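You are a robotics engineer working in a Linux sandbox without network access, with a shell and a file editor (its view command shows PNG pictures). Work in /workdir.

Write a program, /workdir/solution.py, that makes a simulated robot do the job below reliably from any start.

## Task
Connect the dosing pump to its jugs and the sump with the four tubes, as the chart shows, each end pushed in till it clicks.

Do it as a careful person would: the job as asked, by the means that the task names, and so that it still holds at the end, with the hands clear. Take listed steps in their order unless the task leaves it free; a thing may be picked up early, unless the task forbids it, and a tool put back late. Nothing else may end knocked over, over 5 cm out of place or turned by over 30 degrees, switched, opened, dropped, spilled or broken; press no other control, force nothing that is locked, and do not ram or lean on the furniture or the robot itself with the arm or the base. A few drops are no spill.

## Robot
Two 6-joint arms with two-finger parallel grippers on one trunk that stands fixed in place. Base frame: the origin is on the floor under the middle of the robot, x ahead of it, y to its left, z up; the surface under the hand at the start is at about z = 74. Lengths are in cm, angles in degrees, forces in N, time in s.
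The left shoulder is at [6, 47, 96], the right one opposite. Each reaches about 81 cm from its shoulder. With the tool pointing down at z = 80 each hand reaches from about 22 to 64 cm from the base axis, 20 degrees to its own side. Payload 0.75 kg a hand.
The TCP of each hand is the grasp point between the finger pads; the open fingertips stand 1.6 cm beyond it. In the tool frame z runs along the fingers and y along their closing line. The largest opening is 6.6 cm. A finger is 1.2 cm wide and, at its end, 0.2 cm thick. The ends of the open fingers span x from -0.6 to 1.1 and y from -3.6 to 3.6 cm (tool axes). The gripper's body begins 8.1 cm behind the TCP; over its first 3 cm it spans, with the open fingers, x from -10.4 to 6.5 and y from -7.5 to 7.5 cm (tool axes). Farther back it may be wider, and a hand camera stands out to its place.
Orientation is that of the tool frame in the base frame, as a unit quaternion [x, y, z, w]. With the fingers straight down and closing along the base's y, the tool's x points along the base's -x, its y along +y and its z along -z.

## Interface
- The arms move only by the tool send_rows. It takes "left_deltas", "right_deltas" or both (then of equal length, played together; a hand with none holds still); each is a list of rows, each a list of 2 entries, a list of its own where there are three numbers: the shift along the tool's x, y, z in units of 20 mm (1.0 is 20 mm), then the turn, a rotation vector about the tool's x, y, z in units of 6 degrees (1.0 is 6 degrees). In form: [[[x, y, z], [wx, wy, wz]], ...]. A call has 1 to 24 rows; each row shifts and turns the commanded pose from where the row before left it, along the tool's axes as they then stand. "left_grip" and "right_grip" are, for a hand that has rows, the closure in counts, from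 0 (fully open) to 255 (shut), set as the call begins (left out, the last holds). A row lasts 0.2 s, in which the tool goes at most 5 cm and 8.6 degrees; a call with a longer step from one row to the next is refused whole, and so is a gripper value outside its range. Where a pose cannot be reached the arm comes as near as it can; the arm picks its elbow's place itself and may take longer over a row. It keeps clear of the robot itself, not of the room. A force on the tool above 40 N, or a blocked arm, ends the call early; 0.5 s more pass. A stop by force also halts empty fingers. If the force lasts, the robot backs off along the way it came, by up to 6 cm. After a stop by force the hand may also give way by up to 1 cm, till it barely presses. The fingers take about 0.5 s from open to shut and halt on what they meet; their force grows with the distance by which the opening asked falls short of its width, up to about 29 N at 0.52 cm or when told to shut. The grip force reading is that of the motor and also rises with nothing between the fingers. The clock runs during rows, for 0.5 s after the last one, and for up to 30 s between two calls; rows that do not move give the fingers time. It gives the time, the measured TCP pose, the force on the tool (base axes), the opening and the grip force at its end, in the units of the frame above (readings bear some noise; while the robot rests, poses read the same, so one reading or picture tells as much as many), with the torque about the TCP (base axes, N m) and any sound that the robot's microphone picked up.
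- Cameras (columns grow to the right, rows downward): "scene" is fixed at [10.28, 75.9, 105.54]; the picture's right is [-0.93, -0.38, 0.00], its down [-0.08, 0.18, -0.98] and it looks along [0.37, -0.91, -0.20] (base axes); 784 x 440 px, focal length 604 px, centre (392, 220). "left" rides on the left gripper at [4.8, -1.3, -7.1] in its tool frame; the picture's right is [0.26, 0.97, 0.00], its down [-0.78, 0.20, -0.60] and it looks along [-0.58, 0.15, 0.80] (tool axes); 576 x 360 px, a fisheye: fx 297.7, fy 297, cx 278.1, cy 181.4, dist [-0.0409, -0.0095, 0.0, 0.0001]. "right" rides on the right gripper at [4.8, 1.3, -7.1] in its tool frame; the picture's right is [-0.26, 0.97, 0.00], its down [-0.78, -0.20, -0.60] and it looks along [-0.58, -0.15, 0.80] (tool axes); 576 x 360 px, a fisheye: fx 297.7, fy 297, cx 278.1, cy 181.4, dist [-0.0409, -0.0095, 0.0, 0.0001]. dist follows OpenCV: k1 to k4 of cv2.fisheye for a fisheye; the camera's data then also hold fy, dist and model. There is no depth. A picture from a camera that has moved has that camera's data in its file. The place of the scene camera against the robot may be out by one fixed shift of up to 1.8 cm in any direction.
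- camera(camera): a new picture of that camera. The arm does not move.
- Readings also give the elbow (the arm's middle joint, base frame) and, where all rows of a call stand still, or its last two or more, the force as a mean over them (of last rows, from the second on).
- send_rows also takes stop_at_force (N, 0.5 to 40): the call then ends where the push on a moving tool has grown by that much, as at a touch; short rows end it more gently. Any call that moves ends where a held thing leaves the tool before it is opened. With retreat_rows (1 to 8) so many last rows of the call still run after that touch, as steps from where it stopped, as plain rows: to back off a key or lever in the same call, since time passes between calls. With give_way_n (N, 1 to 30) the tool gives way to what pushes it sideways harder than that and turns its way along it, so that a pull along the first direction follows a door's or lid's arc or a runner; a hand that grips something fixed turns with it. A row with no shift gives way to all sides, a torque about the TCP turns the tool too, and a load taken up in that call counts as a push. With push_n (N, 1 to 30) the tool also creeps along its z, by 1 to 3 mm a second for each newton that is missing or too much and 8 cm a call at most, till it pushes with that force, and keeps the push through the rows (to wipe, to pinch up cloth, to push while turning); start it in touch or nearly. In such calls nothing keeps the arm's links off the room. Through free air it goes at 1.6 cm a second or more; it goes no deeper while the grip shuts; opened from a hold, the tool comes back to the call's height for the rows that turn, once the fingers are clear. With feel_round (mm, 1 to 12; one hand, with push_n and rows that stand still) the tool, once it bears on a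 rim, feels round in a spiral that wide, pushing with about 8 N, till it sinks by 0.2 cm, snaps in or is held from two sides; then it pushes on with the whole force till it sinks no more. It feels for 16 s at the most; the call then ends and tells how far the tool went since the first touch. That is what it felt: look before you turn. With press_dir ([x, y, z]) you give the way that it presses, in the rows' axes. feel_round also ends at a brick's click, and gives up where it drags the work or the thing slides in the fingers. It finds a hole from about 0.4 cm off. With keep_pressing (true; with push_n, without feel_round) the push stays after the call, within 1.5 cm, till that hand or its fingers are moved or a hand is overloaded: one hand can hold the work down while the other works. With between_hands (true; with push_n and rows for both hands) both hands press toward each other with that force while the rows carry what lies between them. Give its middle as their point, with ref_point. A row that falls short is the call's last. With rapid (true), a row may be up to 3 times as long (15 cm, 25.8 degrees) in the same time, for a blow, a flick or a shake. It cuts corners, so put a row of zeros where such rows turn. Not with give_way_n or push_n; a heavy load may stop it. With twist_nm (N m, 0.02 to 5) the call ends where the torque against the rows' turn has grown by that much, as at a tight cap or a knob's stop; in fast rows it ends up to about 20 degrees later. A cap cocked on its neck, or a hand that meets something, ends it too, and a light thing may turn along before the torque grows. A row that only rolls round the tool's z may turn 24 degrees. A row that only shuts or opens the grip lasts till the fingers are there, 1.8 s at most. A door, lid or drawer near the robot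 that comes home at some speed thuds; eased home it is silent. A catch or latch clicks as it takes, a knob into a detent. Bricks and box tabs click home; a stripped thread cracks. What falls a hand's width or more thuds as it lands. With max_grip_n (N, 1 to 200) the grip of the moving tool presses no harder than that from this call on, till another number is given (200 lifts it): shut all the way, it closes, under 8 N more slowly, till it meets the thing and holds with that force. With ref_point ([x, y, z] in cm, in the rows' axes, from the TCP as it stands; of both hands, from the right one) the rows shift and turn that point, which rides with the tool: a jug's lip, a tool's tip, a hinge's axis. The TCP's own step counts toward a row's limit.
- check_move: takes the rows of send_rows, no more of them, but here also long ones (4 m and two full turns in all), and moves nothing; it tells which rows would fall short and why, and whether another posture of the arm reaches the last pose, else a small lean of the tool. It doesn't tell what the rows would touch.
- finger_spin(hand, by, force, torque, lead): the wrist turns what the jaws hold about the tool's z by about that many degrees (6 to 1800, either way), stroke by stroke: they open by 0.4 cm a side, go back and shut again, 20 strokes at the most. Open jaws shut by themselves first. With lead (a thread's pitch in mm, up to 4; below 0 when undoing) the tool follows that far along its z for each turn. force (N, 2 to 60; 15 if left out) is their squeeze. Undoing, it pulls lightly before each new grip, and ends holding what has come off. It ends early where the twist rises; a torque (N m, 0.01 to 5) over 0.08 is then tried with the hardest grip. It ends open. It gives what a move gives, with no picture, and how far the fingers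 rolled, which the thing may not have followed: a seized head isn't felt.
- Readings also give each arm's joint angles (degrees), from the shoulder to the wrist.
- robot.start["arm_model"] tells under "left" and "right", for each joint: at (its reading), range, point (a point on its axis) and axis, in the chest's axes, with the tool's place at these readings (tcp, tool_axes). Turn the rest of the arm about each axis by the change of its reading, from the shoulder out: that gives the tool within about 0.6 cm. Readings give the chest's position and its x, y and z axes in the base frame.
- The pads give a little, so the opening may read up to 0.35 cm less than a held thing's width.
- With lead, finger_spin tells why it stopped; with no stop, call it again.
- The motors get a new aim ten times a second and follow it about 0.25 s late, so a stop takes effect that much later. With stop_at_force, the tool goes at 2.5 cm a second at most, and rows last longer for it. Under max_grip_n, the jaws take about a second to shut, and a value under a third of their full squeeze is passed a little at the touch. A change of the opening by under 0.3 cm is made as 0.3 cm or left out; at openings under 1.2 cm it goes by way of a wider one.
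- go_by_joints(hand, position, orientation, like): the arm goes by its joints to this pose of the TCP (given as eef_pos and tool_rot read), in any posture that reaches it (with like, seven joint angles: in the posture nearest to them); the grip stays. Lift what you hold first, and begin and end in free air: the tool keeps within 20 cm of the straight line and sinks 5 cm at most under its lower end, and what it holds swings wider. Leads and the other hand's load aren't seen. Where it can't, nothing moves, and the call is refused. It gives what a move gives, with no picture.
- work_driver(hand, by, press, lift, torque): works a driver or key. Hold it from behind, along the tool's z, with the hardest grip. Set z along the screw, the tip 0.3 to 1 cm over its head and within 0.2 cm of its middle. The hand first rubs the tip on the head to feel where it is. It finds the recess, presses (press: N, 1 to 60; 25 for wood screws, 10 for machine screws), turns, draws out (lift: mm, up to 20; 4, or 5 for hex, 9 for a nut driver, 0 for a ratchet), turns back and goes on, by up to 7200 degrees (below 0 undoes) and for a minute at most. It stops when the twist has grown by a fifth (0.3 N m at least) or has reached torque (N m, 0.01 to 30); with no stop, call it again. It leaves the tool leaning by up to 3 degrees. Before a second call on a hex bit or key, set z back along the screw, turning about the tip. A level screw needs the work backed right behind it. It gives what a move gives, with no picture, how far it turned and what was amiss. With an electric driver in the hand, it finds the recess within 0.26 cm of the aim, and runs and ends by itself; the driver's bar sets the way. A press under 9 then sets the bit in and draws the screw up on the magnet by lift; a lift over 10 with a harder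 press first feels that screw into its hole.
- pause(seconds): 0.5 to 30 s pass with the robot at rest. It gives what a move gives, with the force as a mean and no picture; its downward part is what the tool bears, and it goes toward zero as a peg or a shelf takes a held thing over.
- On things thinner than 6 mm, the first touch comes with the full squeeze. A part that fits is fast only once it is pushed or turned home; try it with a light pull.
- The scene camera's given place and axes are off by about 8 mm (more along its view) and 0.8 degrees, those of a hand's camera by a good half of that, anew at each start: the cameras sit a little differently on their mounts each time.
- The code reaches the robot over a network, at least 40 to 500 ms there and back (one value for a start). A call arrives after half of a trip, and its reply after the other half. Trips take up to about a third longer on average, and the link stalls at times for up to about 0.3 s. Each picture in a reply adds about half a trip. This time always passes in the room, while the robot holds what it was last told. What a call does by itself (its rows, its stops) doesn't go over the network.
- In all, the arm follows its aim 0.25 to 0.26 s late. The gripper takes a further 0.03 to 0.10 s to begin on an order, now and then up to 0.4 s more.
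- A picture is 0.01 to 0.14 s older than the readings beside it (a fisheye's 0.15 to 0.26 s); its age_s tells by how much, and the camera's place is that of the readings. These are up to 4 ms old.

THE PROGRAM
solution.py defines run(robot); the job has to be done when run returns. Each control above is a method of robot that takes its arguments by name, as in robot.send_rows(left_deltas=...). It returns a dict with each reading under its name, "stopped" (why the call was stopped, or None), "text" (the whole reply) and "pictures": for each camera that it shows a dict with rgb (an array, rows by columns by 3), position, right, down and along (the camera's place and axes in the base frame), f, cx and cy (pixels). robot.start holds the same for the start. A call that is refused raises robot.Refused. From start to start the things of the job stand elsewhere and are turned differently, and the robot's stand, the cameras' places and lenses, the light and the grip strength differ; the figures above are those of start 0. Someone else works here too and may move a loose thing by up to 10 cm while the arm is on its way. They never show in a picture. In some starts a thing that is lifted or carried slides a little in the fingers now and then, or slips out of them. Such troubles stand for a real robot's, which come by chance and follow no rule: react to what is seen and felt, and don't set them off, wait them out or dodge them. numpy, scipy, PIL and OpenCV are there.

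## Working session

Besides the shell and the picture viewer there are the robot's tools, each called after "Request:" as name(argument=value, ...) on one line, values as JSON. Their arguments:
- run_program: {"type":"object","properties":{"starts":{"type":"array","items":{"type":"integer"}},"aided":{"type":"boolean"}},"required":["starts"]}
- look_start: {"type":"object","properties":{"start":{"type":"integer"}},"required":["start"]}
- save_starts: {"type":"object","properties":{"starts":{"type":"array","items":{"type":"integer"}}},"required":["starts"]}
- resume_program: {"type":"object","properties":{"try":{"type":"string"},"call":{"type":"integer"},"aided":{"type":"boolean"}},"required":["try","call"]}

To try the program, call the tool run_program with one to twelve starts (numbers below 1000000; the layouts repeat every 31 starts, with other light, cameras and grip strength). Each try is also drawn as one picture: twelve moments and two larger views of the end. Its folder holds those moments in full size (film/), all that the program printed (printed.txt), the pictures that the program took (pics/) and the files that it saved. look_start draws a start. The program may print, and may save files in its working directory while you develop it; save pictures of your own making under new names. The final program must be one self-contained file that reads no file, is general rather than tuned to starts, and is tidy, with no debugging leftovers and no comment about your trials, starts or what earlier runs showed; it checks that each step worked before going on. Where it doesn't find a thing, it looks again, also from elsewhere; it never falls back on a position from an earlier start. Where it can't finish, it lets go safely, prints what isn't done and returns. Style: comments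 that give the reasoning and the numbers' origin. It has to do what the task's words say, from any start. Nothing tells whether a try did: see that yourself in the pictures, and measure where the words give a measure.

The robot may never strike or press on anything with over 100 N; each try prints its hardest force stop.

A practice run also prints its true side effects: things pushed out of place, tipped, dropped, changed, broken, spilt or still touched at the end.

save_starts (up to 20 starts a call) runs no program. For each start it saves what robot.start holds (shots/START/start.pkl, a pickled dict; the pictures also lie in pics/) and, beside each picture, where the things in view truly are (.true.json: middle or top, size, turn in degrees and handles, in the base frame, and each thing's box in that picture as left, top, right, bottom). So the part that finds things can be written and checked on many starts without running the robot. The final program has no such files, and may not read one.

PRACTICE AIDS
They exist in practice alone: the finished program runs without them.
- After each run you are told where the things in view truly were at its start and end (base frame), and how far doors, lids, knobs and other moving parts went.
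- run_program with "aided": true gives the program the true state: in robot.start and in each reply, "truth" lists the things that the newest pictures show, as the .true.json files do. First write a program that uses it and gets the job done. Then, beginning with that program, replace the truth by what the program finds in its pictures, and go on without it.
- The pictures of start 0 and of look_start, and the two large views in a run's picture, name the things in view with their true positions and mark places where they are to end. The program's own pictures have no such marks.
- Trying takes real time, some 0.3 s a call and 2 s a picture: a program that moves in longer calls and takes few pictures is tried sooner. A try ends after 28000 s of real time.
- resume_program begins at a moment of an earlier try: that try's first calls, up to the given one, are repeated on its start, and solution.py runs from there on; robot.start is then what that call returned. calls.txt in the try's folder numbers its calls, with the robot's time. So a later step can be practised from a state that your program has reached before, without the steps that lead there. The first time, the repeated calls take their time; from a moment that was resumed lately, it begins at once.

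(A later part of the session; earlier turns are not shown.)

```bash
cd /workdir && cat src/p5_job.py
```

```text
from p4_room import *  # PART
from dbg import note  # DEBUG

# ---------------------------------------------------------------------------------------
# The job
# ---------------------------------------------------------------------------------------

# Where the left hand looks first; the right hand does the mirror image. Each is a target, the
# distance from it, and the hand's azimuth, tilt and roll: varied, so that every joint's error shows.
SURVEY = [((36, 12, 74), 36, 0, 0, 0), ((35, -8, 74), 33, -90, 20, -90), ((50, 2, 82), 30, -50, 20, -50),
          ((51, 22, 84), 27, 0, 0, 0), ((47, 32, 84), 27, -30, 10, 60), ((51, 20, 84), 23, -100, 35, 180),
          ((50, -6, 82), 27, -90, 48, 180), ((36, -6, 74), 29, -100, 38, 180), ((31, 14, 74), 30, -110, 30, 180),
          ((46, 30, 84), 25, -90, 25, 0), ((50, -2, 82), 28, -40, 30, 0)]
OPEN = 6.6
USUAL_LEAN = 40
# A 39 cm tube hangs clear of the table from this height, and is let down this far from its port.
HANG_HEIGHT, HANG_OUT = 111.0, 11.0
# With one plug in that port, the other stands this far off, propped on its pin and turned aside.
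REST_DISTANCE, REST_DIP, REST_TURN = 15.5, np.radians(34), 50


class PortGone(Trouble):
    """A port is not seen where it should be."""


class Job:
    def __init__(self, robot):
        self.robot, self.room = robot, Room()
        self.left, self.right = self.arms = [Arm(robot, hand) for hand in SIDE]
        self.cameras = {arm: Camera(arm) for arm in self.arms}
        self.parked = set()

    # ---- moving and looking ----

    def go(self, arm, goal, point=ORIGIN, **options):
        """A move through free air, on the lowest arch that keeps clear of everything."""
        outline = hand_outline(arm.side, max(arm.opening, options.get("grip", 0)))
        ends = min(2.5, *(self.room.clearance(arm, q, outline) for q in (arm.q, goal)))
        best = -np.inf, None
        for forth, lift in ((0, 0), (0, 4), (0, 8), (0, 13), (0, 20), (5, 8), (9, 14), (14, 22), (-6, 10)):
            path = arm.route(arm.q, goal, point, (forth, 0, lift))
            room_left = min(self.room.clearance(arm, q, outline) for q in path) - lift / 1000
            if room_left > best[0] and min(map(joint_margin, path[:-1]), default=0) > -8:
                best = room_left, path
            if best[0] > ends - 0.3:
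                break
        if best[0] < min(ends - 0.3, 0.5):
            raise Trouble(f"no clear way for the {arm.hand} arm")
        arm.travel(best[1], **options)

    def use(self, arm):
        """Only one arm is ever over the table; the other waits by its shoulder."""
        for other in self.arms:
            if other is not arm:
                self.park(other)
        self.parked.discard(arm)

    def park(self, arm):
        if arm not in self.parked:
            goal = arm.joints_for(np.array([22.0, 42 * arm.side, 106]), FINGERS_DOWN)
            try:
                self.go(arm, goal, grip=OPEN)
            except Trouble:
                self.rise(arm, 12)
                self.go(arm, arm.joints_for(np.array([36.0, 22 * arm.side, 106]), FINGERS_DOWN), grip=OPEN)
                self.go(arm, goal)
            self.parked.add(arm)

    def look(self, arm):
        return self.cameras[arm].look()

    def viewpoint(self, arm, target, distance, azimuth, tilt, roll):
        """Joint angles that put the target just beyond the fingertips in the picture."""
        axes = rot_z(np.radians(azimuth)) @ rot_y(-np.radians(tilt)) @ FINGERS_DOWN @ rot_z(np.radians(roll))
        sight = axes @ unit(np.array([-0.42, 0.11 * arm.side, 0.9]))
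        return arm.joints_for(target - sight * distance, axes, self.cameras[arm].mount()[0]), sight

    def look_at(self, arm, target, distance, earlier=()):
        """A steep, unobstructed view of a target, from a direction unlike the earlier views'."""
        self.use(arm)
        outline, options = hand_outline(arm.side, OPEN), []
        for azimuth in range(-150, 151, 30):
            for tilt in (0, 20, 40):
                for roll in (0, 90, 180, -90) if tilt else (0,):
                    q, sight = self.viewpoint(arm, target, distance, azimuth, tilt, roll)
                    if joint_margin(q) > 5 and sight[2] < -0.75:
                        apart = min((np.degrees(np.arccos(min(1, sight @ unit(target - view.centre))))
                                     for view in earlier), default=90)
                        options.append((0.3 * abs(q - arm.q).max() + 3 * (1 + sight[2]) + 3 * shortfall(apart, 35, 0),
                                        q, sight))
        for _, q, sight in sorted(options, key=lambda option: option[0]):
            line = target - sight * np.arange(7, distance, 1.0)[:, None]
            if self.room.clearance(arm, q, outline) > 4 and self.room.distance(line) > 1.5:
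                self.go(arm, q, grip=OPEN)
                return self.look(arm)
        raise Trouble(f"the {arm.hand} hand has no view of {np.round(target)}")

    def nearer_arm(self, point):
        return self.left if point[1] > 0 else self.right

    # ---- finding things ----

    def survey(self):
        """Calibrates both arms and finds the jugs, the pump, the sump and the plugs."""
        calibration = Calibration(self.arms)
        for arm in self.arms:
            self.use(arm)
            for target, distance, azimuth, tilt, roll in SURVEY:
                s = arm.side
                q, _ = self.viewpoint(arm, np.array(target) * [1, s, 1], distance, azimuth * s, tilt, roll * s)
                self.go(arm, q, grip=OPEN)
                calibration.add(self.look(arm))
        miss = calibration.finish()
        note("survey", miss, [(m.kind, len(m.sightings)) for m in calibration.marks])  # DEBUG
        note("plugs", [(m.colour, m.centre, bearing(m.axis)) for m in calibration.marks if m.kind == "plug"])  # DEBUG
        if miss > 1.5:
            raise Trouble("the pictures do not agree with each other")
        self.room.plugs = [Plug(m.colour, m.centre, m.axis) for m in calibration.marks
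                           if m.kind == "plug" and len(m.sightings) > 1]
        missing = [thing for thing in self.room.things if not thing.locate(calibration.marks)]
        # The things stand in a row from left to right, which says where to look for one.
        for thing, y in zip(self.room.things, (26, 13, -5, -27)):
            if thing in missing:
                self.find_thing(thing, np.array([50.0, y, thing.top]))
        x, y, _ = self.room.pump.position
        self.room.walls.append((x + 13, x + 40, y - 25, y + 25, 101))

    def find_thing(self, thing, around):
        """Looks for a thing from several sides, at a place first and then round about it."""
        calibration, views = Calibration(self.arms, freedom=0.02), []
        for shift in ((0, 0), (0, 0), (0, 9), (0, -9), (7, 0), (-7, 0), (0, 9), (0, -9)):
            target = around + [*shift, 0]
            try:
                views.append(self.look_at(self.nearer_arm(around), target, 28, views[-2:]))
            except Trouble:
                continue
            calibration.add(views[-1])
            calibration.finish()
            if thing.locate(calibration.marks):
                return
        raise Trouble(f"the {thing.name} is not to be found")

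    def see_plugs(self, views, colour, around, radius):
        """Plugs in any attitude that the last view and an earlier one both show."""
        found = []
        for view in views:
            if colour not in view.plugs:
                view.plugs[colour] = find_plugs(view, colour, (0, 25, 45, 65), near=(around, radius), least=0.3)[:6]
        for other in views[:-1]:
            for a in views[-1].plugs[colour]:
                for b in other.plugs[colour]:
                    rays = np.column_stack([unit(a.centre - views[-1].centre), -unit(b.centre - other.centre)])
                    lengths = np.linalg.lstsq(rays, other.centre - views[-1].centre, rcond=None)[0]
                    ends = np.array([views[-1].centre, other.centre]) + (rays * lengths * [1, -1]).T
                    if np.linalg.norm(ends[0] - ends[1]) > 0.6 or not 0.2 < ends[0][2] - TABLE < 12:
                        continue
                    # The axis lies in one plane through each camera.
                    planes = unit(np.cross(rays.T, [a.axis, b.axis]))
                    axis = unit(np.linalg.solve(planes.T @ planes + 0.03 * np.eye(3), a.axis + b.axis))
                    plug = fit_plug([views[-1], other], Plug(colour, ends.mean(0), axis), UP, (0.5, 0.5, 0.5, 20, 20),
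                                    (3, 2, 1.5, 1.5))
                    if plug.score > 0.55:
                        found.append((plug, {a, b}))
        plugs, used = [], set()
        for plug, sightings in sorted(found, key=lambda pair: -pair[0].score):
            if not sightings & used and all(np.linalg.norm(plug.centre - p.centre) > 1.2 for p in plugs):
                plugs.append(plug)
                used |= sightings
        return plugs

    def find_new(self, colour, expected, count):
        """So many free plugs, the nearest to a place, that belong to none of the tubes still waiting.
        The other tube of a colour lies the opposite way round, even if it has been pushed."""
        views, best, arm = [], [], self.nearer_arm(expected)
        seated = [port.centre for thing in self.room.things for port in thing.ports if port.taken]
        for shift in ((0, 0), (0, 0), (0, 0), (0, 8), (0, -8), (7, 0), (-5, 0), (0, 14), (0, -14), (8, 8), (8, -8)):
            try:
                views.append(self.look_at(arm, np.r_[expected[:2] + shift, TABLE + 1], 27, views[-2:]))
            except Trouble:
                continue
            plugs = [p for p in self.see_plugs(views, colour, expected, 30)
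                     if all(np.linalg.norm(p.centre - centre) > 2.5 for centre in seated)
                     and not any(old.colour == colour and np.linalg.norm(p.centre - old.centre) < 12
                                 and p.axis @ old.axis > 0.7 for old in self.room.plugs)]
            note("new?", [(p.centre, p.axis, p.score) for p in plugs])  # DEBUG
            best = max(plugs, best, key=len)
            if len(best) >= (count if len(views) < 5 else 1):
                return sorted(best, key=lambda p: np.linalg.norm(p.centre - expected))[:count]
        raise Trouble(f"the {colour} plug is not to be found")

    # ---- taking a plug and laying it down ----

    def pick(self, arm, plug, lean, roll, opening):
        """Takes a plug and lifts it a little. Returns how it lies in the fingers."""
        self.use(arm)
        known, views = plug, []
        spread = (1, 1, 0.1, 15, 2) if abs(plug.axis[2]) < 0.1 else (1, 1, 0.5, 15, 15)
        for height in (11, 5):
            goal = arm.joints_for(plug.at(GRIP_ALONG) + UP * height, pick_axes(plug, lean, roll), GRIP_POINT)
            if joint_margin(goal) < 0:
                continue
            self.go(arm, goal, GRIP_POINT, grip=OPEN if height > 6 else opening, rest=2)
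            views.append(self.look(arm))
            guesses = [plug]
            if len(views) == 1:
                dip = np.arcsin(-plug.axis[2])
                guesses += find_plugs(views[0], plug.colour, [np.degrees(dip)], plug.centre[2] - rest_height(dip),
                                      (plug.centre, 1.8), 0.25)[:2]
            plug = max((fit_plug(views, guess, UP, spread, (6, 4, 3, 2, 1.5, 1.5)) for guess in guesses),
                       key=lambda fit: fit.score - 0.15 * np.linalg.norm(fit.centre - known.centre))
            note("pick view", plug.centre - known.centre, plug.axis, plug.score, plug=plug)  # DEBUG
            if plug.score < 0.45 or plug.axis @ known.axis < 0.9 or np.linalg.norm(plug.centre - known.centre) > 1.4:
                raise Trouble("the plug does not lie as it did")
        axes, place = pick_axes(plug, lean, roll), plug.at(GRIP_ALONG)
        points = place + (hand_outline(arm.side, opening) - GRIP_POINT) @ axes.T
        if self.room.distance(points, table=False, loose=False) < 0.1:
            raise Trouble("the plug lies nearer to something than it seemed")
        place = place + UP * max(0, TABLE + 0.12 - points[:, 2].min())
        arm.move(place + UP * 2.5, axes, GRIP_POINT)
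        for height in (1.3, 0.5, 0, 0):
            arm.nudge(place + UP * height, GRIP_POINT, free=height > 0)
            if np.linalg.norm(arm.pose(GRIP_POINT)[0] - place - UP * height) > 0.55:
                self.room.caution += 0.7
                raise Trouble("the hand met something on its way down")
        position, now = arm.pose()
        held = plug.moved(-now.T @ position, now.T)
        arm.set_grip(0)
        # The pads close on the plug's sides, which centres it and squares it between them.
        held = Plug(plug.colour, held.centre * [1, 0, 1], unit(held.axis * [1, 0, 1]))
        note("closed", arm.opening, held.centre, held.axis)  # DEBUG
        arm.move(place + UP * 4, axes, GRIP_POINT)
        return Hold(arm, held, self.look(arm))

    def let_go(self, arm):
        """Opens just enough to clear the plug and draws the fingers back along their length."""
        arm.relax()
        arm.set_grip(2.6)
        position, axes = arm.pose()
        for way in (-axes[:, 2] * 3, -axes[:, 2] * 9):
            goal = arm.joints_for(position + way, axes)
            if joint_margin(goal) > 0:
                arm.travel(arm.route(arm.q, goal, ORIGIN), step=1.5)

    def rise(self, arm, height):
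        """Goes straight up, as far toward that height as the arm reaches."""
        position, axes = arm.pose()
        for part in (1, 0.6, 0.3):
            goal = arm.joints_for(position + UP * height * part, axes)
            if joint_margin(goal) > 0 and abs(goal - arm.q).max() < 1:
                arm.travel(arm.route(arm.q, goal, ORIGIN), step=2.5)
                return

    def lay_down(self, arm, held, port, anchor):
        """Lays the held plug on the table, in the open, where the usual grasp can take it to a
        port. If its tube is in a port already, that is the anchor."""
        now = held.moved(*arm.pose())
        lean = np.degrees(np.arcsin(held.axis[2]))
        spots = []
        for x in range(28, 44, 3):
            for y in np.arange(-12, 13, 3) + np.clip(now.centre[1], -26, 26):
                for swing in range(0, 360, 30):
                    laid = Plug(held.colour, np.array([x, y, TABLE + BODY_RADIUS]), heading(bearing(now.axis) + swing))
                    cost = np.linalg.norm((laid.centre - now.centre)[:2]) / 15 - laid.axis @ now.axis
                    if anchor is not None:
                        span = (laid.centre - anchor) * [1, 1, 0]
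                        cost += shortfall(-np.linalg.norm(span), -18, -25) - 2 * laid.axis @ unit(span)
                    spots.append((cost, laid))
        options = []
        for cost, laid in sorted(spots, key=lambda spot: spot[0])[:250]:
            cost += 2 * shortfall(self.room.distance(np.array([laid.at(-1), laid.at(2)]), table=False), 4, 1.5)
< truncated lines 271-298 >
...arther out.
            crowding = ((max(0, 10 - self.room.distance(centre[None] + UP, table=False, loose=False)) / 3) ** 2
                        + (max(0, 5 - self.room.tube_distance(centre[None])) / 5) ** 2
                        + (max(0, 31 - centre[0]) / 2) ** 2)
            options.append((min(ways[0][0] if ways else 3, 3) + crowding + ((angle - 10) / 20) ** 2, tuple(centre)))
        return np.array(min(options)[1])

    def ways_to_connect(self, plug, port, toward, leans):
        """Ways to take a plug to a port as (cost, arm, (lean, roll, opening)), best first."""
        ways = []
        for arm in self.arms:
            for lean in leans:
                picks = pick_options(self.room, arm, plug, [lean])
                puts = picks and insert_options(self.room, arm, ideal_hold(plug.colour, lean), port, toward)
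                if puts:
                    ways.append((picks[0][0] + puts[0][0] + ((lean - USUAL_LEAN) / 12) ** 2, arm, picks[0][1:]))
        return sorted(ways, key=lambda way: way[0])

    def lay_out_mate(self, arm, hold, port, azimuth, rest):
        """Lifts the whole tube by the held plug and sets its free end down at its place of rest.
        A tube arches to the side that its plug's tail last leaned to, and the arch then follows
        any turn of the upright plug. So the hand does all its turning first, high up in the
        open, and comes down with the tail leaning toward that place."""
        away = unit((rest - port.centre) * [1, 1, 0])
        over = np.r_[(port.centre + away * HANG_OUT)[:2], HANG_HEIGHT]
        clear = np.array([31.0, arm.side * max(arm.side * over[1], 10), HANG_HEIGHT])
        hinge = np.cross(unit((clear - SHOULDER[arm.hand]) * [1, 1, 0]), UP)
        # Each stage lists its orientations by preference; the first within reach is taken.
        stages = [(clear, [turn(hinge * tilt) @ rot_z(np.radians(tail)) @ FINGERS_DOWN for tilt in (0, 0.2, 0.4, 0.6)], 1)
                  for tail in (bearing(-arm.pose()[1] @ hold.plug.axis), azimuth)]
        leaning = [turn(np.cross(UP, away) * lean) @ upright_axes(hold.plug, azimuth) for lean in (0.9, 0.7, 0.5, 0.3)]
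        stages += [(clear, leaning, 3), (over, leaning, 6), (port.centre + away * 5 + UP * 8, leaning, 1)]
        self.rise(arm, 12)
        for place, orientations, pause in stages:
            for axes in orientations:
                goal = arm.joints_for(place, axes, GRIP_POINT)
                if joint_margin(goal) > 3 and (place is clear or abs(goal - arm.q).max() < 2):
                    self.go(arm, goal, GRIP_POINT, step=2, rest=pause)
                    note("hang", place, bearing(away), [a is axes for a in orientations].index(True), np.degrees(arm.q))  # DEBUG
                    break

    def see_port(self, view, port, centre, search):
        """The port's ring in a close view, which measures it from the same place as the pin."""
        on_jug = port.thing.kind == "jug"
        if search:
            seen = [view.on_plane(view.project(c), port.thing.top)
                    for *look, c in find_rings(view, centre[:2] - 4, centre[:2] + 4) if look == [port.colour, on_jug]]
            centre = next((c for c in seen if np.linalg.norm(c - centre) < 1.5), centre)
        centre, share = fit_ring([view], port.colour, on_jug, centre, (0.3, 0.3, 0.15), (6, 4, 2, 2, 1.5))
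        note("ring", centre - port.centre, share)  # DEBUG
        if share < 0.4:
            raise PortGone(f"the {port.name} is not where it was")
        return centre

    def approach(self, arm, hold, port, azimuths):
        """Brings the pin close over the ring, from another side if a tube hides it. The camera
        sees the ring only from behind or from very near, just beyond the pin."""
        for azimuth in azimuths:
            ahead, centre = heading(azimuth), port.centre
            note("insert", port.name, arm.hand, azimuth)  # DEBUG
            try:
                self.go(arm, arm.joints_for(centre + UP * 5.5 - ahead * 3, upright_axes(hold.plug, azimuth), hold.tip),
                        hold.tip, step=2.5)
                for back, height in ((3, 3.5), (0, 1.8)):
                    arm.move(centre + UP * height - ahead * back, upright_axes(hold.plug, azimuth), hold.tip,
                             step=1.5, rest=2)
                    view = self.look(arm)
                    hold.update(view)
                    centre = self.see_port(view, port, centre, back > 0)
                return azimuth, centre
            except PortGone:
                if azimuth == azimuths[-1]:
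                    raise
                self.rise(arm, 3)

    def insert(self, arm, hold, port, azimuths):
        """Sets the pin into the hole by sight and presses the plug home."""
        azimuth, centre = self.approach(arm, hold, port, azimuths)
        ahead, arm.heard = heading(azimuth), ""
        # The pin finds the hole from about 0.15 cm off. The pictures tell least along the line
        # of sight, so further attempts vary that first.
        for forth, aside in ((0, 0), (-0.2, 0), (0.2, 0), (-0.38, 0), (0, 0.2), (0, -0.2), (0.38, 0)):
            if (arm.pose()[1] @ hold.plug.axis)[2] > -np.cos(np.radians(2)):
                arm.move(centre + UP * 1.8, upright_axes(hold.plug, azimuth), hold.tip, step=1)
            for height in (1.2, 0.8):
                arm.nudge(centre + UP * height, hold.tip, rest=2)
            view = self.look(arm)
            hold.update(view)
            centre = self.see_port(view, port, centre, False)
            target = centre + ahead * forth + np.cross(UP, ahead) * aside
            for height in (0.5, 0.25, 0.1, -0.05):
                arm.nudge(target + UP * height, hold.tip, free=height > 0.2)
            note("at", forth, aside, arm.pose(hold.tip)[0] - centre, arm.pose()[1] @ hold.plug.axis)  # DEBUG
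            # Under 7 N a pin sinks 0.3 to 0.5 cm into its hole; on the rim it stays where it is.
            if self.press(arm, hold.tip, port, target, (3, 5, 7)) > 0.22:
                # From here on the pin grips hard enough to lift a jug, so it is never drawn out.
                port.taken = True
                self.press(arm, hold.tip, port, target, (10, 13, 16, 19, 22, 25))
                if "snap" not in arm.heard:
                    self.push_on_shoulder(arm, hold.plug, port, target, azimuth)
                port.clicked = "snap" in arm.heard
                return
            arm.relax()
            arm.nudge(centre + UP * 0.6, hold.tip, free=False)
        raise Trouble(f"the plug does not go into the {port.name}")

    def press(self, arm, tip, port, centre, forces):
        """Presses with each force in turn, till the click or till the pin seems to be deeper
        than it can go. Returns how deep it is."""
        axes = arm.pose()[1]
        for force in forces:
            push = -UP * force
            if port.thing.kind == "pump":
                # The pump's ports stand 1.5 cm out over its foot and 8 cm above it. Its weight
                # holds it against some 15 N; the rest of the push leans backward by that ratio.
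                push = push + rot_z(port.thing.yaw)[:, 0] * max(0, force - 15) * 1.5 / 8
            # A straight plug clicks by about 19 N. One that stands 5 degrees askew jams, so from
            # there on it is also rocked about its pin, the one way it can swing in the fingers.
            for rock in (0,) if force < 19 else (0, -4, 4):
                arm.press(np.r_[centre[:2], arm.pose(tip)[0][2] - 0.15], axes @ rot_y(np.radians(rock)), tip, push)
                depth = centre[2] - arm.pose(tip)[0][2]
                note("press", force, arm.pose(tip)[0] - centre, arm.force, arm.heard)  # DEBUG
                if "snap" in arm.heard or depth > SEATED_DEPTH + 0.3:
                    return depth
        return depth

    def push_on_shoulder(self, arm, held, port, centre, azimuth):
        """For a plug that slides in the fingers before it clicks. They take it anew by its thin
        tail and bear on the body's shoulder below."""
        # The fingers' lowest corner lies 0.85 cm below the grip point.
        tip = GRIP_POINT + held.axis * (0.85 - SHOULDER_AT + PIN_TIP)
        depth = 0.35
        for _ in range(4):
            note("shoulder", depth)  # DEBUG
            arm.relax()
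            arm.set_grip(2.4)
            arm.move(centre + UP * 0.5, upright_axes(held, azimuth), tip, step=0.8)
            for _ in range(2):
                arm.nudge(centre - UP * depth, tip, rest=2)
            arm.set_grip(0)
            note("tail", arm.opening)  # DEBUG
            if arm.opening < TAIL_RADIUS / 2:
                port.taken = False
                raise Trouble(f"the plug does not stand in the {port.name}")
            if abs(arm.opening - 2 * TAIL_RADIUS) > 0.3:
                # They have closed on the tube above the tail, or on the body below it.
                depth += 0.3 * np.sign(2 * TAIL_RADIUS - arm.opening)
                continue
            self.press(arm, tip, port, centre, (6, 12, 16, 19, 23, 27, 30))
            if "snap" in arm.heard:
                return

    # ---- one tube ----

    def choose(self, plugs, port, toward):
        """The best arm, plug and grasp for a port, and whether that grasp will do for putting it in.
        A plug that lies too near something is taken with steeper fingers and laid in the open."""
        ways, waiting = [], self.room.plugs
        self.room.plugs = waiting + plugs
        for plug in plugs:
            # A tube keeps the bend it lay in. Taken by its one plug, it later curls out over the
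            # open table; taken by the other, toward the back, and its free end ends up at the pump.
            curl = 3 * any(np.cross(plug.axis, mate.centre - plug.centre)[2] * port.side < 0 for mate in plugs)
            ways += [(curl + cost, arm, plug, grasp, True)
                     for cost, arm, grasp in self.ways_to_connect(plug, port, toward, (USUAL_LEAN, 33, 47))]
            ways += [(curl + 4 + cost + ((lean - 20) / 40) ** 2, arm, plug, (lean, *grasp), False) for arm in self.arms
                     for cost, lean, *grasp in pick_options(self.room, arm, plug, (40, 30, 20, 10, 0, -10))]
        self.room.plugs = waiting
        if not ways:
            raise Trouble(f"the {port.colour} plug lies where it cannot be taken")
        note("way", port.name, *[(w[0], w[1].hand, w[2].centre, w[2].axis, w[3], w[4]) for w in [min(ways, key=lambda w: w[0])]])  # DEBUG
        return min(ways, key=lambda way: way[0])[1:]

    def recover(self, arm, hold, port, anchor):
        """Empties the hand after a mishap. Returns where the plug is likely to be."""
        arm.relax()
        if hold is not None and arm.opening > HELD_WIDTH / 2 and arm.opening < 2:
            self.rise(arm, 5)
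            return self.lay_down(arm, hold.plug, port, anchor)
        place = arm.pose(GRIP_POINT)[0]
        if arm.opening < 2:
            if place[2] < TABLE + 8:
                arm.move(place - UP * max(0, place[2] - TABLE - 2.5), arm.pose()[1], GRIP_POINT, step=1)
            self.let_go(arm)
        self.rise(arm, 8)
        return place

    def attach(self, port, plugs, around, anchor=None, second=None):
        """Gets one of a tube's free plugs into a port; if none is known, they are sought around
        a place. The tube's other end is either in a port already (the anchor) or still has to
        go to the second port. Returns where that end is."""
        self.room.caution = 0.0
        for _ in range(7):
            count = 2 if second else 1
            if len(plugs) != count:
                plugs = self.find_new(port.colour, plugs[0].centre if plugs else around, count)
            toward = self.rest_place(port, second) if second else anchor
            arm, plug, grasp, direct = self.choose(plugs, port, toward)
            plugs, hold = [], None
            try:
                hold = self.pick(arm, plug, *grasp)
                options = insert_options(self.room, arm, hold.plug, port, toward) if direct else []
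                if not options:
                    around = self.lay_down(arm, hold.plug, port, anchor)
                    continue
                azimuths = [options[0][1]] + [a for _, a in options if abs(a - options[0][1]) >= 30][:1]
                if second:
                    self.lay_out_mate(arm, hold, port, azimuths[0], toward)
                self.insert(arm, hold, port, azimuths)
            except Trouble as trouble:
                print(f"{port.name}: {trouble}")
                if not port.taken:
                    around = self.recover(arm, hold, port, anchor)
                    if isinstance(trouble, PortGone):
                        self.find_thing(port.thing, port.centre)
                    continue
            self.let_go(arm)
            return toward
        raise Trouble(f"no plug could be put into the {port.name}")

    def connect(self, first, second, plugs):
        self.room.plugs = [p for p in self.room.plugs if p not in plugs]
        rest = self.attach(first, plugs, second.centre - [15, 0, 0], second=second)
        self.attach(second, [], rest, anchor=first.centre)

    def free_hands(self):
        for arm in self.arms:
            try:
                if arm.opening < 2:
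                    self.let_go(arm)
                self.park(arm)
            except Trouble as trouble:
                print(f"The {arm.hand} hand stays where it is: {trouble}")

    def plan(self):
        """The tubes to fit as (first port, second port, plugs). Two tubes lie on each side, their
        plugs pointing inward. The nearer is taken first, which makes room for the other."""
        room, steps = self.room, []
        a_in, a_out, b_in, b_out = room.pump.ports
        for side, lines in ((1, [(room.calcium.ports[0], a_in), (room.buffer.ports[0], b_in)]),
                            (-1, [(room.sump.ports[0], a_out), (room.sump.ports[1], b_out)])):
            tubes = [(first, second, [p for p in room.plugs if p.colour == first.colour and p.axis[1] * side < 0])
                     for first, second in lines]
            steps += sorted(tubes, key=lambda tube: min((p.centre[0] for p in tube[2]), default=99))
        return steps


def run(robot):
    job = Job(robot)
    try:
        job.survey()
        for first, second, plugs in job.plan():
            try:
                job.connect(first, second, plugs)
            except Trouble as trouble:
                print(f"Giving up the tube from the {first.name} to the {second.name}: {trouble}")
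                job.free_hands()
    except Trouble as trouble:
        print(f"Giving up: {trouble}")
    job.free_hands()
    missing = [port.name for thing in job.room.things for port in thing.ports if not port.clicked]
    print("No plug has clicked into: " + ", ".join(missing) if missing else "All eight plugs clicked home.")
```

```bash
cd /workdir && cat dev_solution.py tools/build.py tools/dbg.py tools/notes.py tools/rj.py tools/ed.py
```

```text
import sys;sys.path.insert(0,'/workdir/tools');sys.path.insert(0,'/workdir/src')
import dbg,p5_job
def run(robot): dbg.harness(p5_job,robot)
import re
parts=[open(f'/workdir/src/{p}.py').read() for p in ('p1_arm','p2_see','p3_map','p4_room','p5_job')]
s='\n\n'.join('\n'.join(l for l in p.splitlines() if '# PART' not in l and '# DEBUG' not in l).strip()+'\n' for p in parts)
assert 'note(' not in s
open('/workdir/final.py','w').write(s);compile(s,'final','exec');print(len(s.splitlines()),'lines')
import numpy as np,pickle,traceback,time,cv2
np.set_printoptions(precision=2,suppress=True,linewidth=220)
REC=None;F=None;NOTES=[]
def fmt(x):
    if isinstance(x,(float,np.floating)): return '%.2f'%x
    if isinstance(x,(list,tuple)): return '('+' '.join(map(fmt,x))+')'
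    if isinstance(x,np.ndarray): return '['+' '.join('%.2f'%v for v in x.ravel())+']'
    return str(x)
def truth():
    for n,k,r in REC.log[::-1]:
        if r.get('truth'): return r['truth']
    return []
def note(*a,plug=None,port=None):
    if REC is None: return
    s='%d %s'%(len(REC.log)-1,' '.join(map(fmt,a)))
    if plug is not None:
        P=[np.array(t['centre']) for t in truth() if 'plug' in t['name']]
        if P: c=plug.at(.6);s+=' err'+fmt(c-min(P,key=lambda p:np.linalg.norm(p-c)))
    NOTES.append((len(REC.log)-1,a,None if plug is None else (plug.colour,plug.centre,plug.axis)))
    F.write(s+'\n');F.flush()
class Rec:
    def __init__(s,robot):
        s.robot=robot;s.start=robot.start;s.Refused=robot.Refused;s.log=[('start',{},dict(robot.start))]
    def __getattr__(s,name):
        def f(**k):
            r=getattr(s.robot,name)(**k);s.log.append((name,k,dict(r)));return r
        return f
def harness(M,robot):
    global REC,F
    REC=Rec(robot);F=open('notes.txt','w');jobs=[];init=M.Job.__init__
    def new(self,r): jobs.append(self);init(self,r)
    M.Job.__init__=new
    t=time.time();M.print=lambda s:note('P:',s.replace('(the readings are from after the stop); the commanded pose is now the measured one','').replace('the force on the tool passed its limit','F'))
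    try: M.run(REC)
    except Exception as e:
        note('EXC',traceback.format_exc());print('EXC',len(REC.log),repr(e)[:200])
    finally:
        j=jobs[0]
        pickle.dump(REC.log,open('log.pkl','wb'))
        pickle.dump(dict(errors={a.hand:a.errors for a in j.arms},notes=NOTES,things=[(t.position,t.yaw) for t in j.room.things]),open('state.pkl','wb'))
        print('calls',len(REC.log),'taken',sum(p.clicked for t in j.room.things for p in t.ports),'t %.0f cpu %.0f'%(time.time()-t,time.process_time()))
"""notes.py RUNGLOB [from to]: compact notes; with a range, everything"""
import sys,glob,re
full=len(sys.argv)>2
for d in sorted(sum((glob.glob(f'/workdir/runs/{g}*') for g in sys.argv[1].split(',')),[])):
  lo=int(sys.argv[2]) if full else 0;hi=int(sys.argv[3]) if full else 9999
  print('\n##',d.split('/')[-1],end='');pr=[]
  for l in open(d+'/notes.txt'):
    w=l.split()
    if not w or not w[0].isdigit():
        if l.strip(): print('\n   ',l.rstrip()[:150],end='')
        continue
    if not lo<=int(w[0])<=hi: continue
    m=re.findall(r'-?\d+\.\d+',l)
    if w[1]=='press': pr.append('%s:%s%s'%(w[2],m[2].replace('-0',''),'!' if 'snap' in l else ''));continue
    if pr: print(' <'+(' '.join(pr) if full else ' '.join(pr[-2:] if '!' in pr[-1] else pr[-3:]))+'>',end='');pr=[]
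    if full: print('\n'+re.sub(r'(?<![0-9])0\.','.',l.strip()[:190]),end='');continue
    if w[1]=='way':
        f=list(map(float,m));import math
        print('\n%s %s %s c%.1f (%.0f,%.0f) h%.0f dip%.0f %s%s'%(w[0],' '.join(w[2:w.index(next(x for x in w if x[0]=='('))]),'L' if 'left' in l else 'R',f[0],f[1],f[2],math.degrees(math.atan2(f[5],f[4])),-math.degrees(math.asin(f[6])),re.search(r'\((-?\d+ -?\d+) ',l).group(1),'' if 'True' in l else ' DETOUR'),end='')
    elif w[1]=='insert': print(' n'+w[-1],end='')
    elif w[1]=='at' and w[2:4]!=['0','0']: print(' @'+w[2],w[3],end='')
    elif w[1]=='hang': dd=m[3]
    elif w[1]=='held': print(' held%s'%max(m[6:8])[1:],end='')
    elif w[1]=='shoulder': print(' SHOULDER',end='')
    elif w[1]=='lay': print(' lay(%s,%s)'%(m[0][:-3],m[1][:-3]),end='')
    elif w[1] in('P:','EXC'): print('\n  ',l.strip()[:150],end='')
    if w[1]=='insert' and 'dd' in dir() and dd: print(' d'+dd[:-3],end='');dd=None
print()
"""rebuild a Job at a call of a run"""
from off import *
import p5_job as J
def job_at(run,call):
    d=sorted(glob.glob(f'/workdir/runs/{run}*'))[0];L=pickle.load(open(d+'/log.pkl','rb'));S=pickle.load(open(d+'/state.pkl','rb'))
    j=J.Job(Stub(L[0][2]))
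    while L[call][0]=='camera': call-=1
    for a in j.arms: a.errors=S['errors'][a.hand];a.read(L[call][2]);a.take_measured_as_command()
    for t,(p,y) in zip(j.room.things,S['things']): t.position,t.yaw=p,y
    x,y,_=j.room.pump.position;j.room.walls.append((x+13,x+40,y-25,y+25,101))
    return j,L,S
import re
def sub(f,a,b,n=1):
    s=open(f).read();assert s.count(a)>=1,(f,a[:60]);assert n==0 or s.count(a)==n,(s.count(a),a[:60]);open(f,'w').write(s.replace(a,b))
def between(f,a,b,new):
    s=open(f).read();i=s.index(a);j=s.index(b,i) if b else len(s);open(f,'w').write(s[:i]+new+s[j:])
```

```bash
cd /workdir && sed -n 262,305p src/p5_job.py
```

```text
                    laid = Plug(held.colour, np.array([x, y, TABLE + BODY_RADIUS]), heading(bearing(now.axis) + swing))
                    cost = np.linalg.norm((laid.centre - now.centre)[:2]) / 15 - laid.axis @ now.axis
                    if anchor is not None:
                        span = (laid.centre - anchor) * [1, 1, 0]
                        cost += shortfall(-np.linalg.norm(span), -18, -25) - 2 * laid.axis @ unit(span)
                    spots.append((cost, laid))
        options = []
        for cost, laid in sorted(spots, key=lambda spot: spot[0])[:250]:
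            cost += 2 * shortfall(self.room.distance(np.array([laid.at(-1), laid.at(2)]), table=False), 4, 1.5)
            if cost == np.inf or any(cost > option[0] for option in options):
                continue
            puts = pick_options(self.room, arm, laid, [np.clip(lean, -15, 42)])
            if puts:
                ways = self.ways_to_connect(laid, port, anchor, [USUAL_LEAN])
                options.append((cost + puts[0][0] + (ways[0][0] if ways else 9), laid, puts[0][1:3]))
        if not options:
            raise Trouble("there is no room to lay the plug down")
        _, laid, grasp = min(options, key=lambda option: option[0])
        note("lay down", laid.centre, laid.axis, grasp)  # DEBUG
        axes = pick_axes(laid, *grasp)
        self.go(arm, arm.joints_for(laid.centre + UP * 3, axes, held.centre), held.centre, step=2)
        arm.move(laid.centre + UP * 0.5, axes, held.centre, step=1)
        self.let_go(arm)
        return laid.centre

    # ---- putting a plug into a port ----

    def rest_place(self, first, second):
        """Where a tube's free end should come to lie once the other is in the first port: in
        the open, where some arm can take it and bring it to the second port."""
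        options = []
        for angle in range(-20, 41, 10):
            centre = first.centre + heading(180 + first.side * angle) * REST_DISTANCE
            centre[2] = TABLE + rest_height(REST_DIP)
            axis = heading(180 + first.side * (angle - REST_TURN)) * np.cos(REST_DIP) - UP * np.sin(REST_DIP)
            ways = self.ways_to_connect(Plug(first.colour, centre, axis), second, first.centre, [USUAL_LEAN])
            # The table ends at about x = 21, and the plug first touches down 6 cm farther out.
            crowding = ((max(0, 10 - self.room.distance(centre[None] + UP, table=False, loose=False)) / 3) ** 2
                        + (max(0, 5 - self.room.tube_distance(centre[None])) / 5) ** 2
                        + (max(0, 31 - centre[0]) / 2) ** 2)
            options.append((min(ways[0][0] if ways else 3, 3) + crowding + ((angle - 10) / 20) ** 2, tuple(centre)))
        return np.array(min(options)[1])

    def ways_to_connect(self, plug, port, toward, leans):
```

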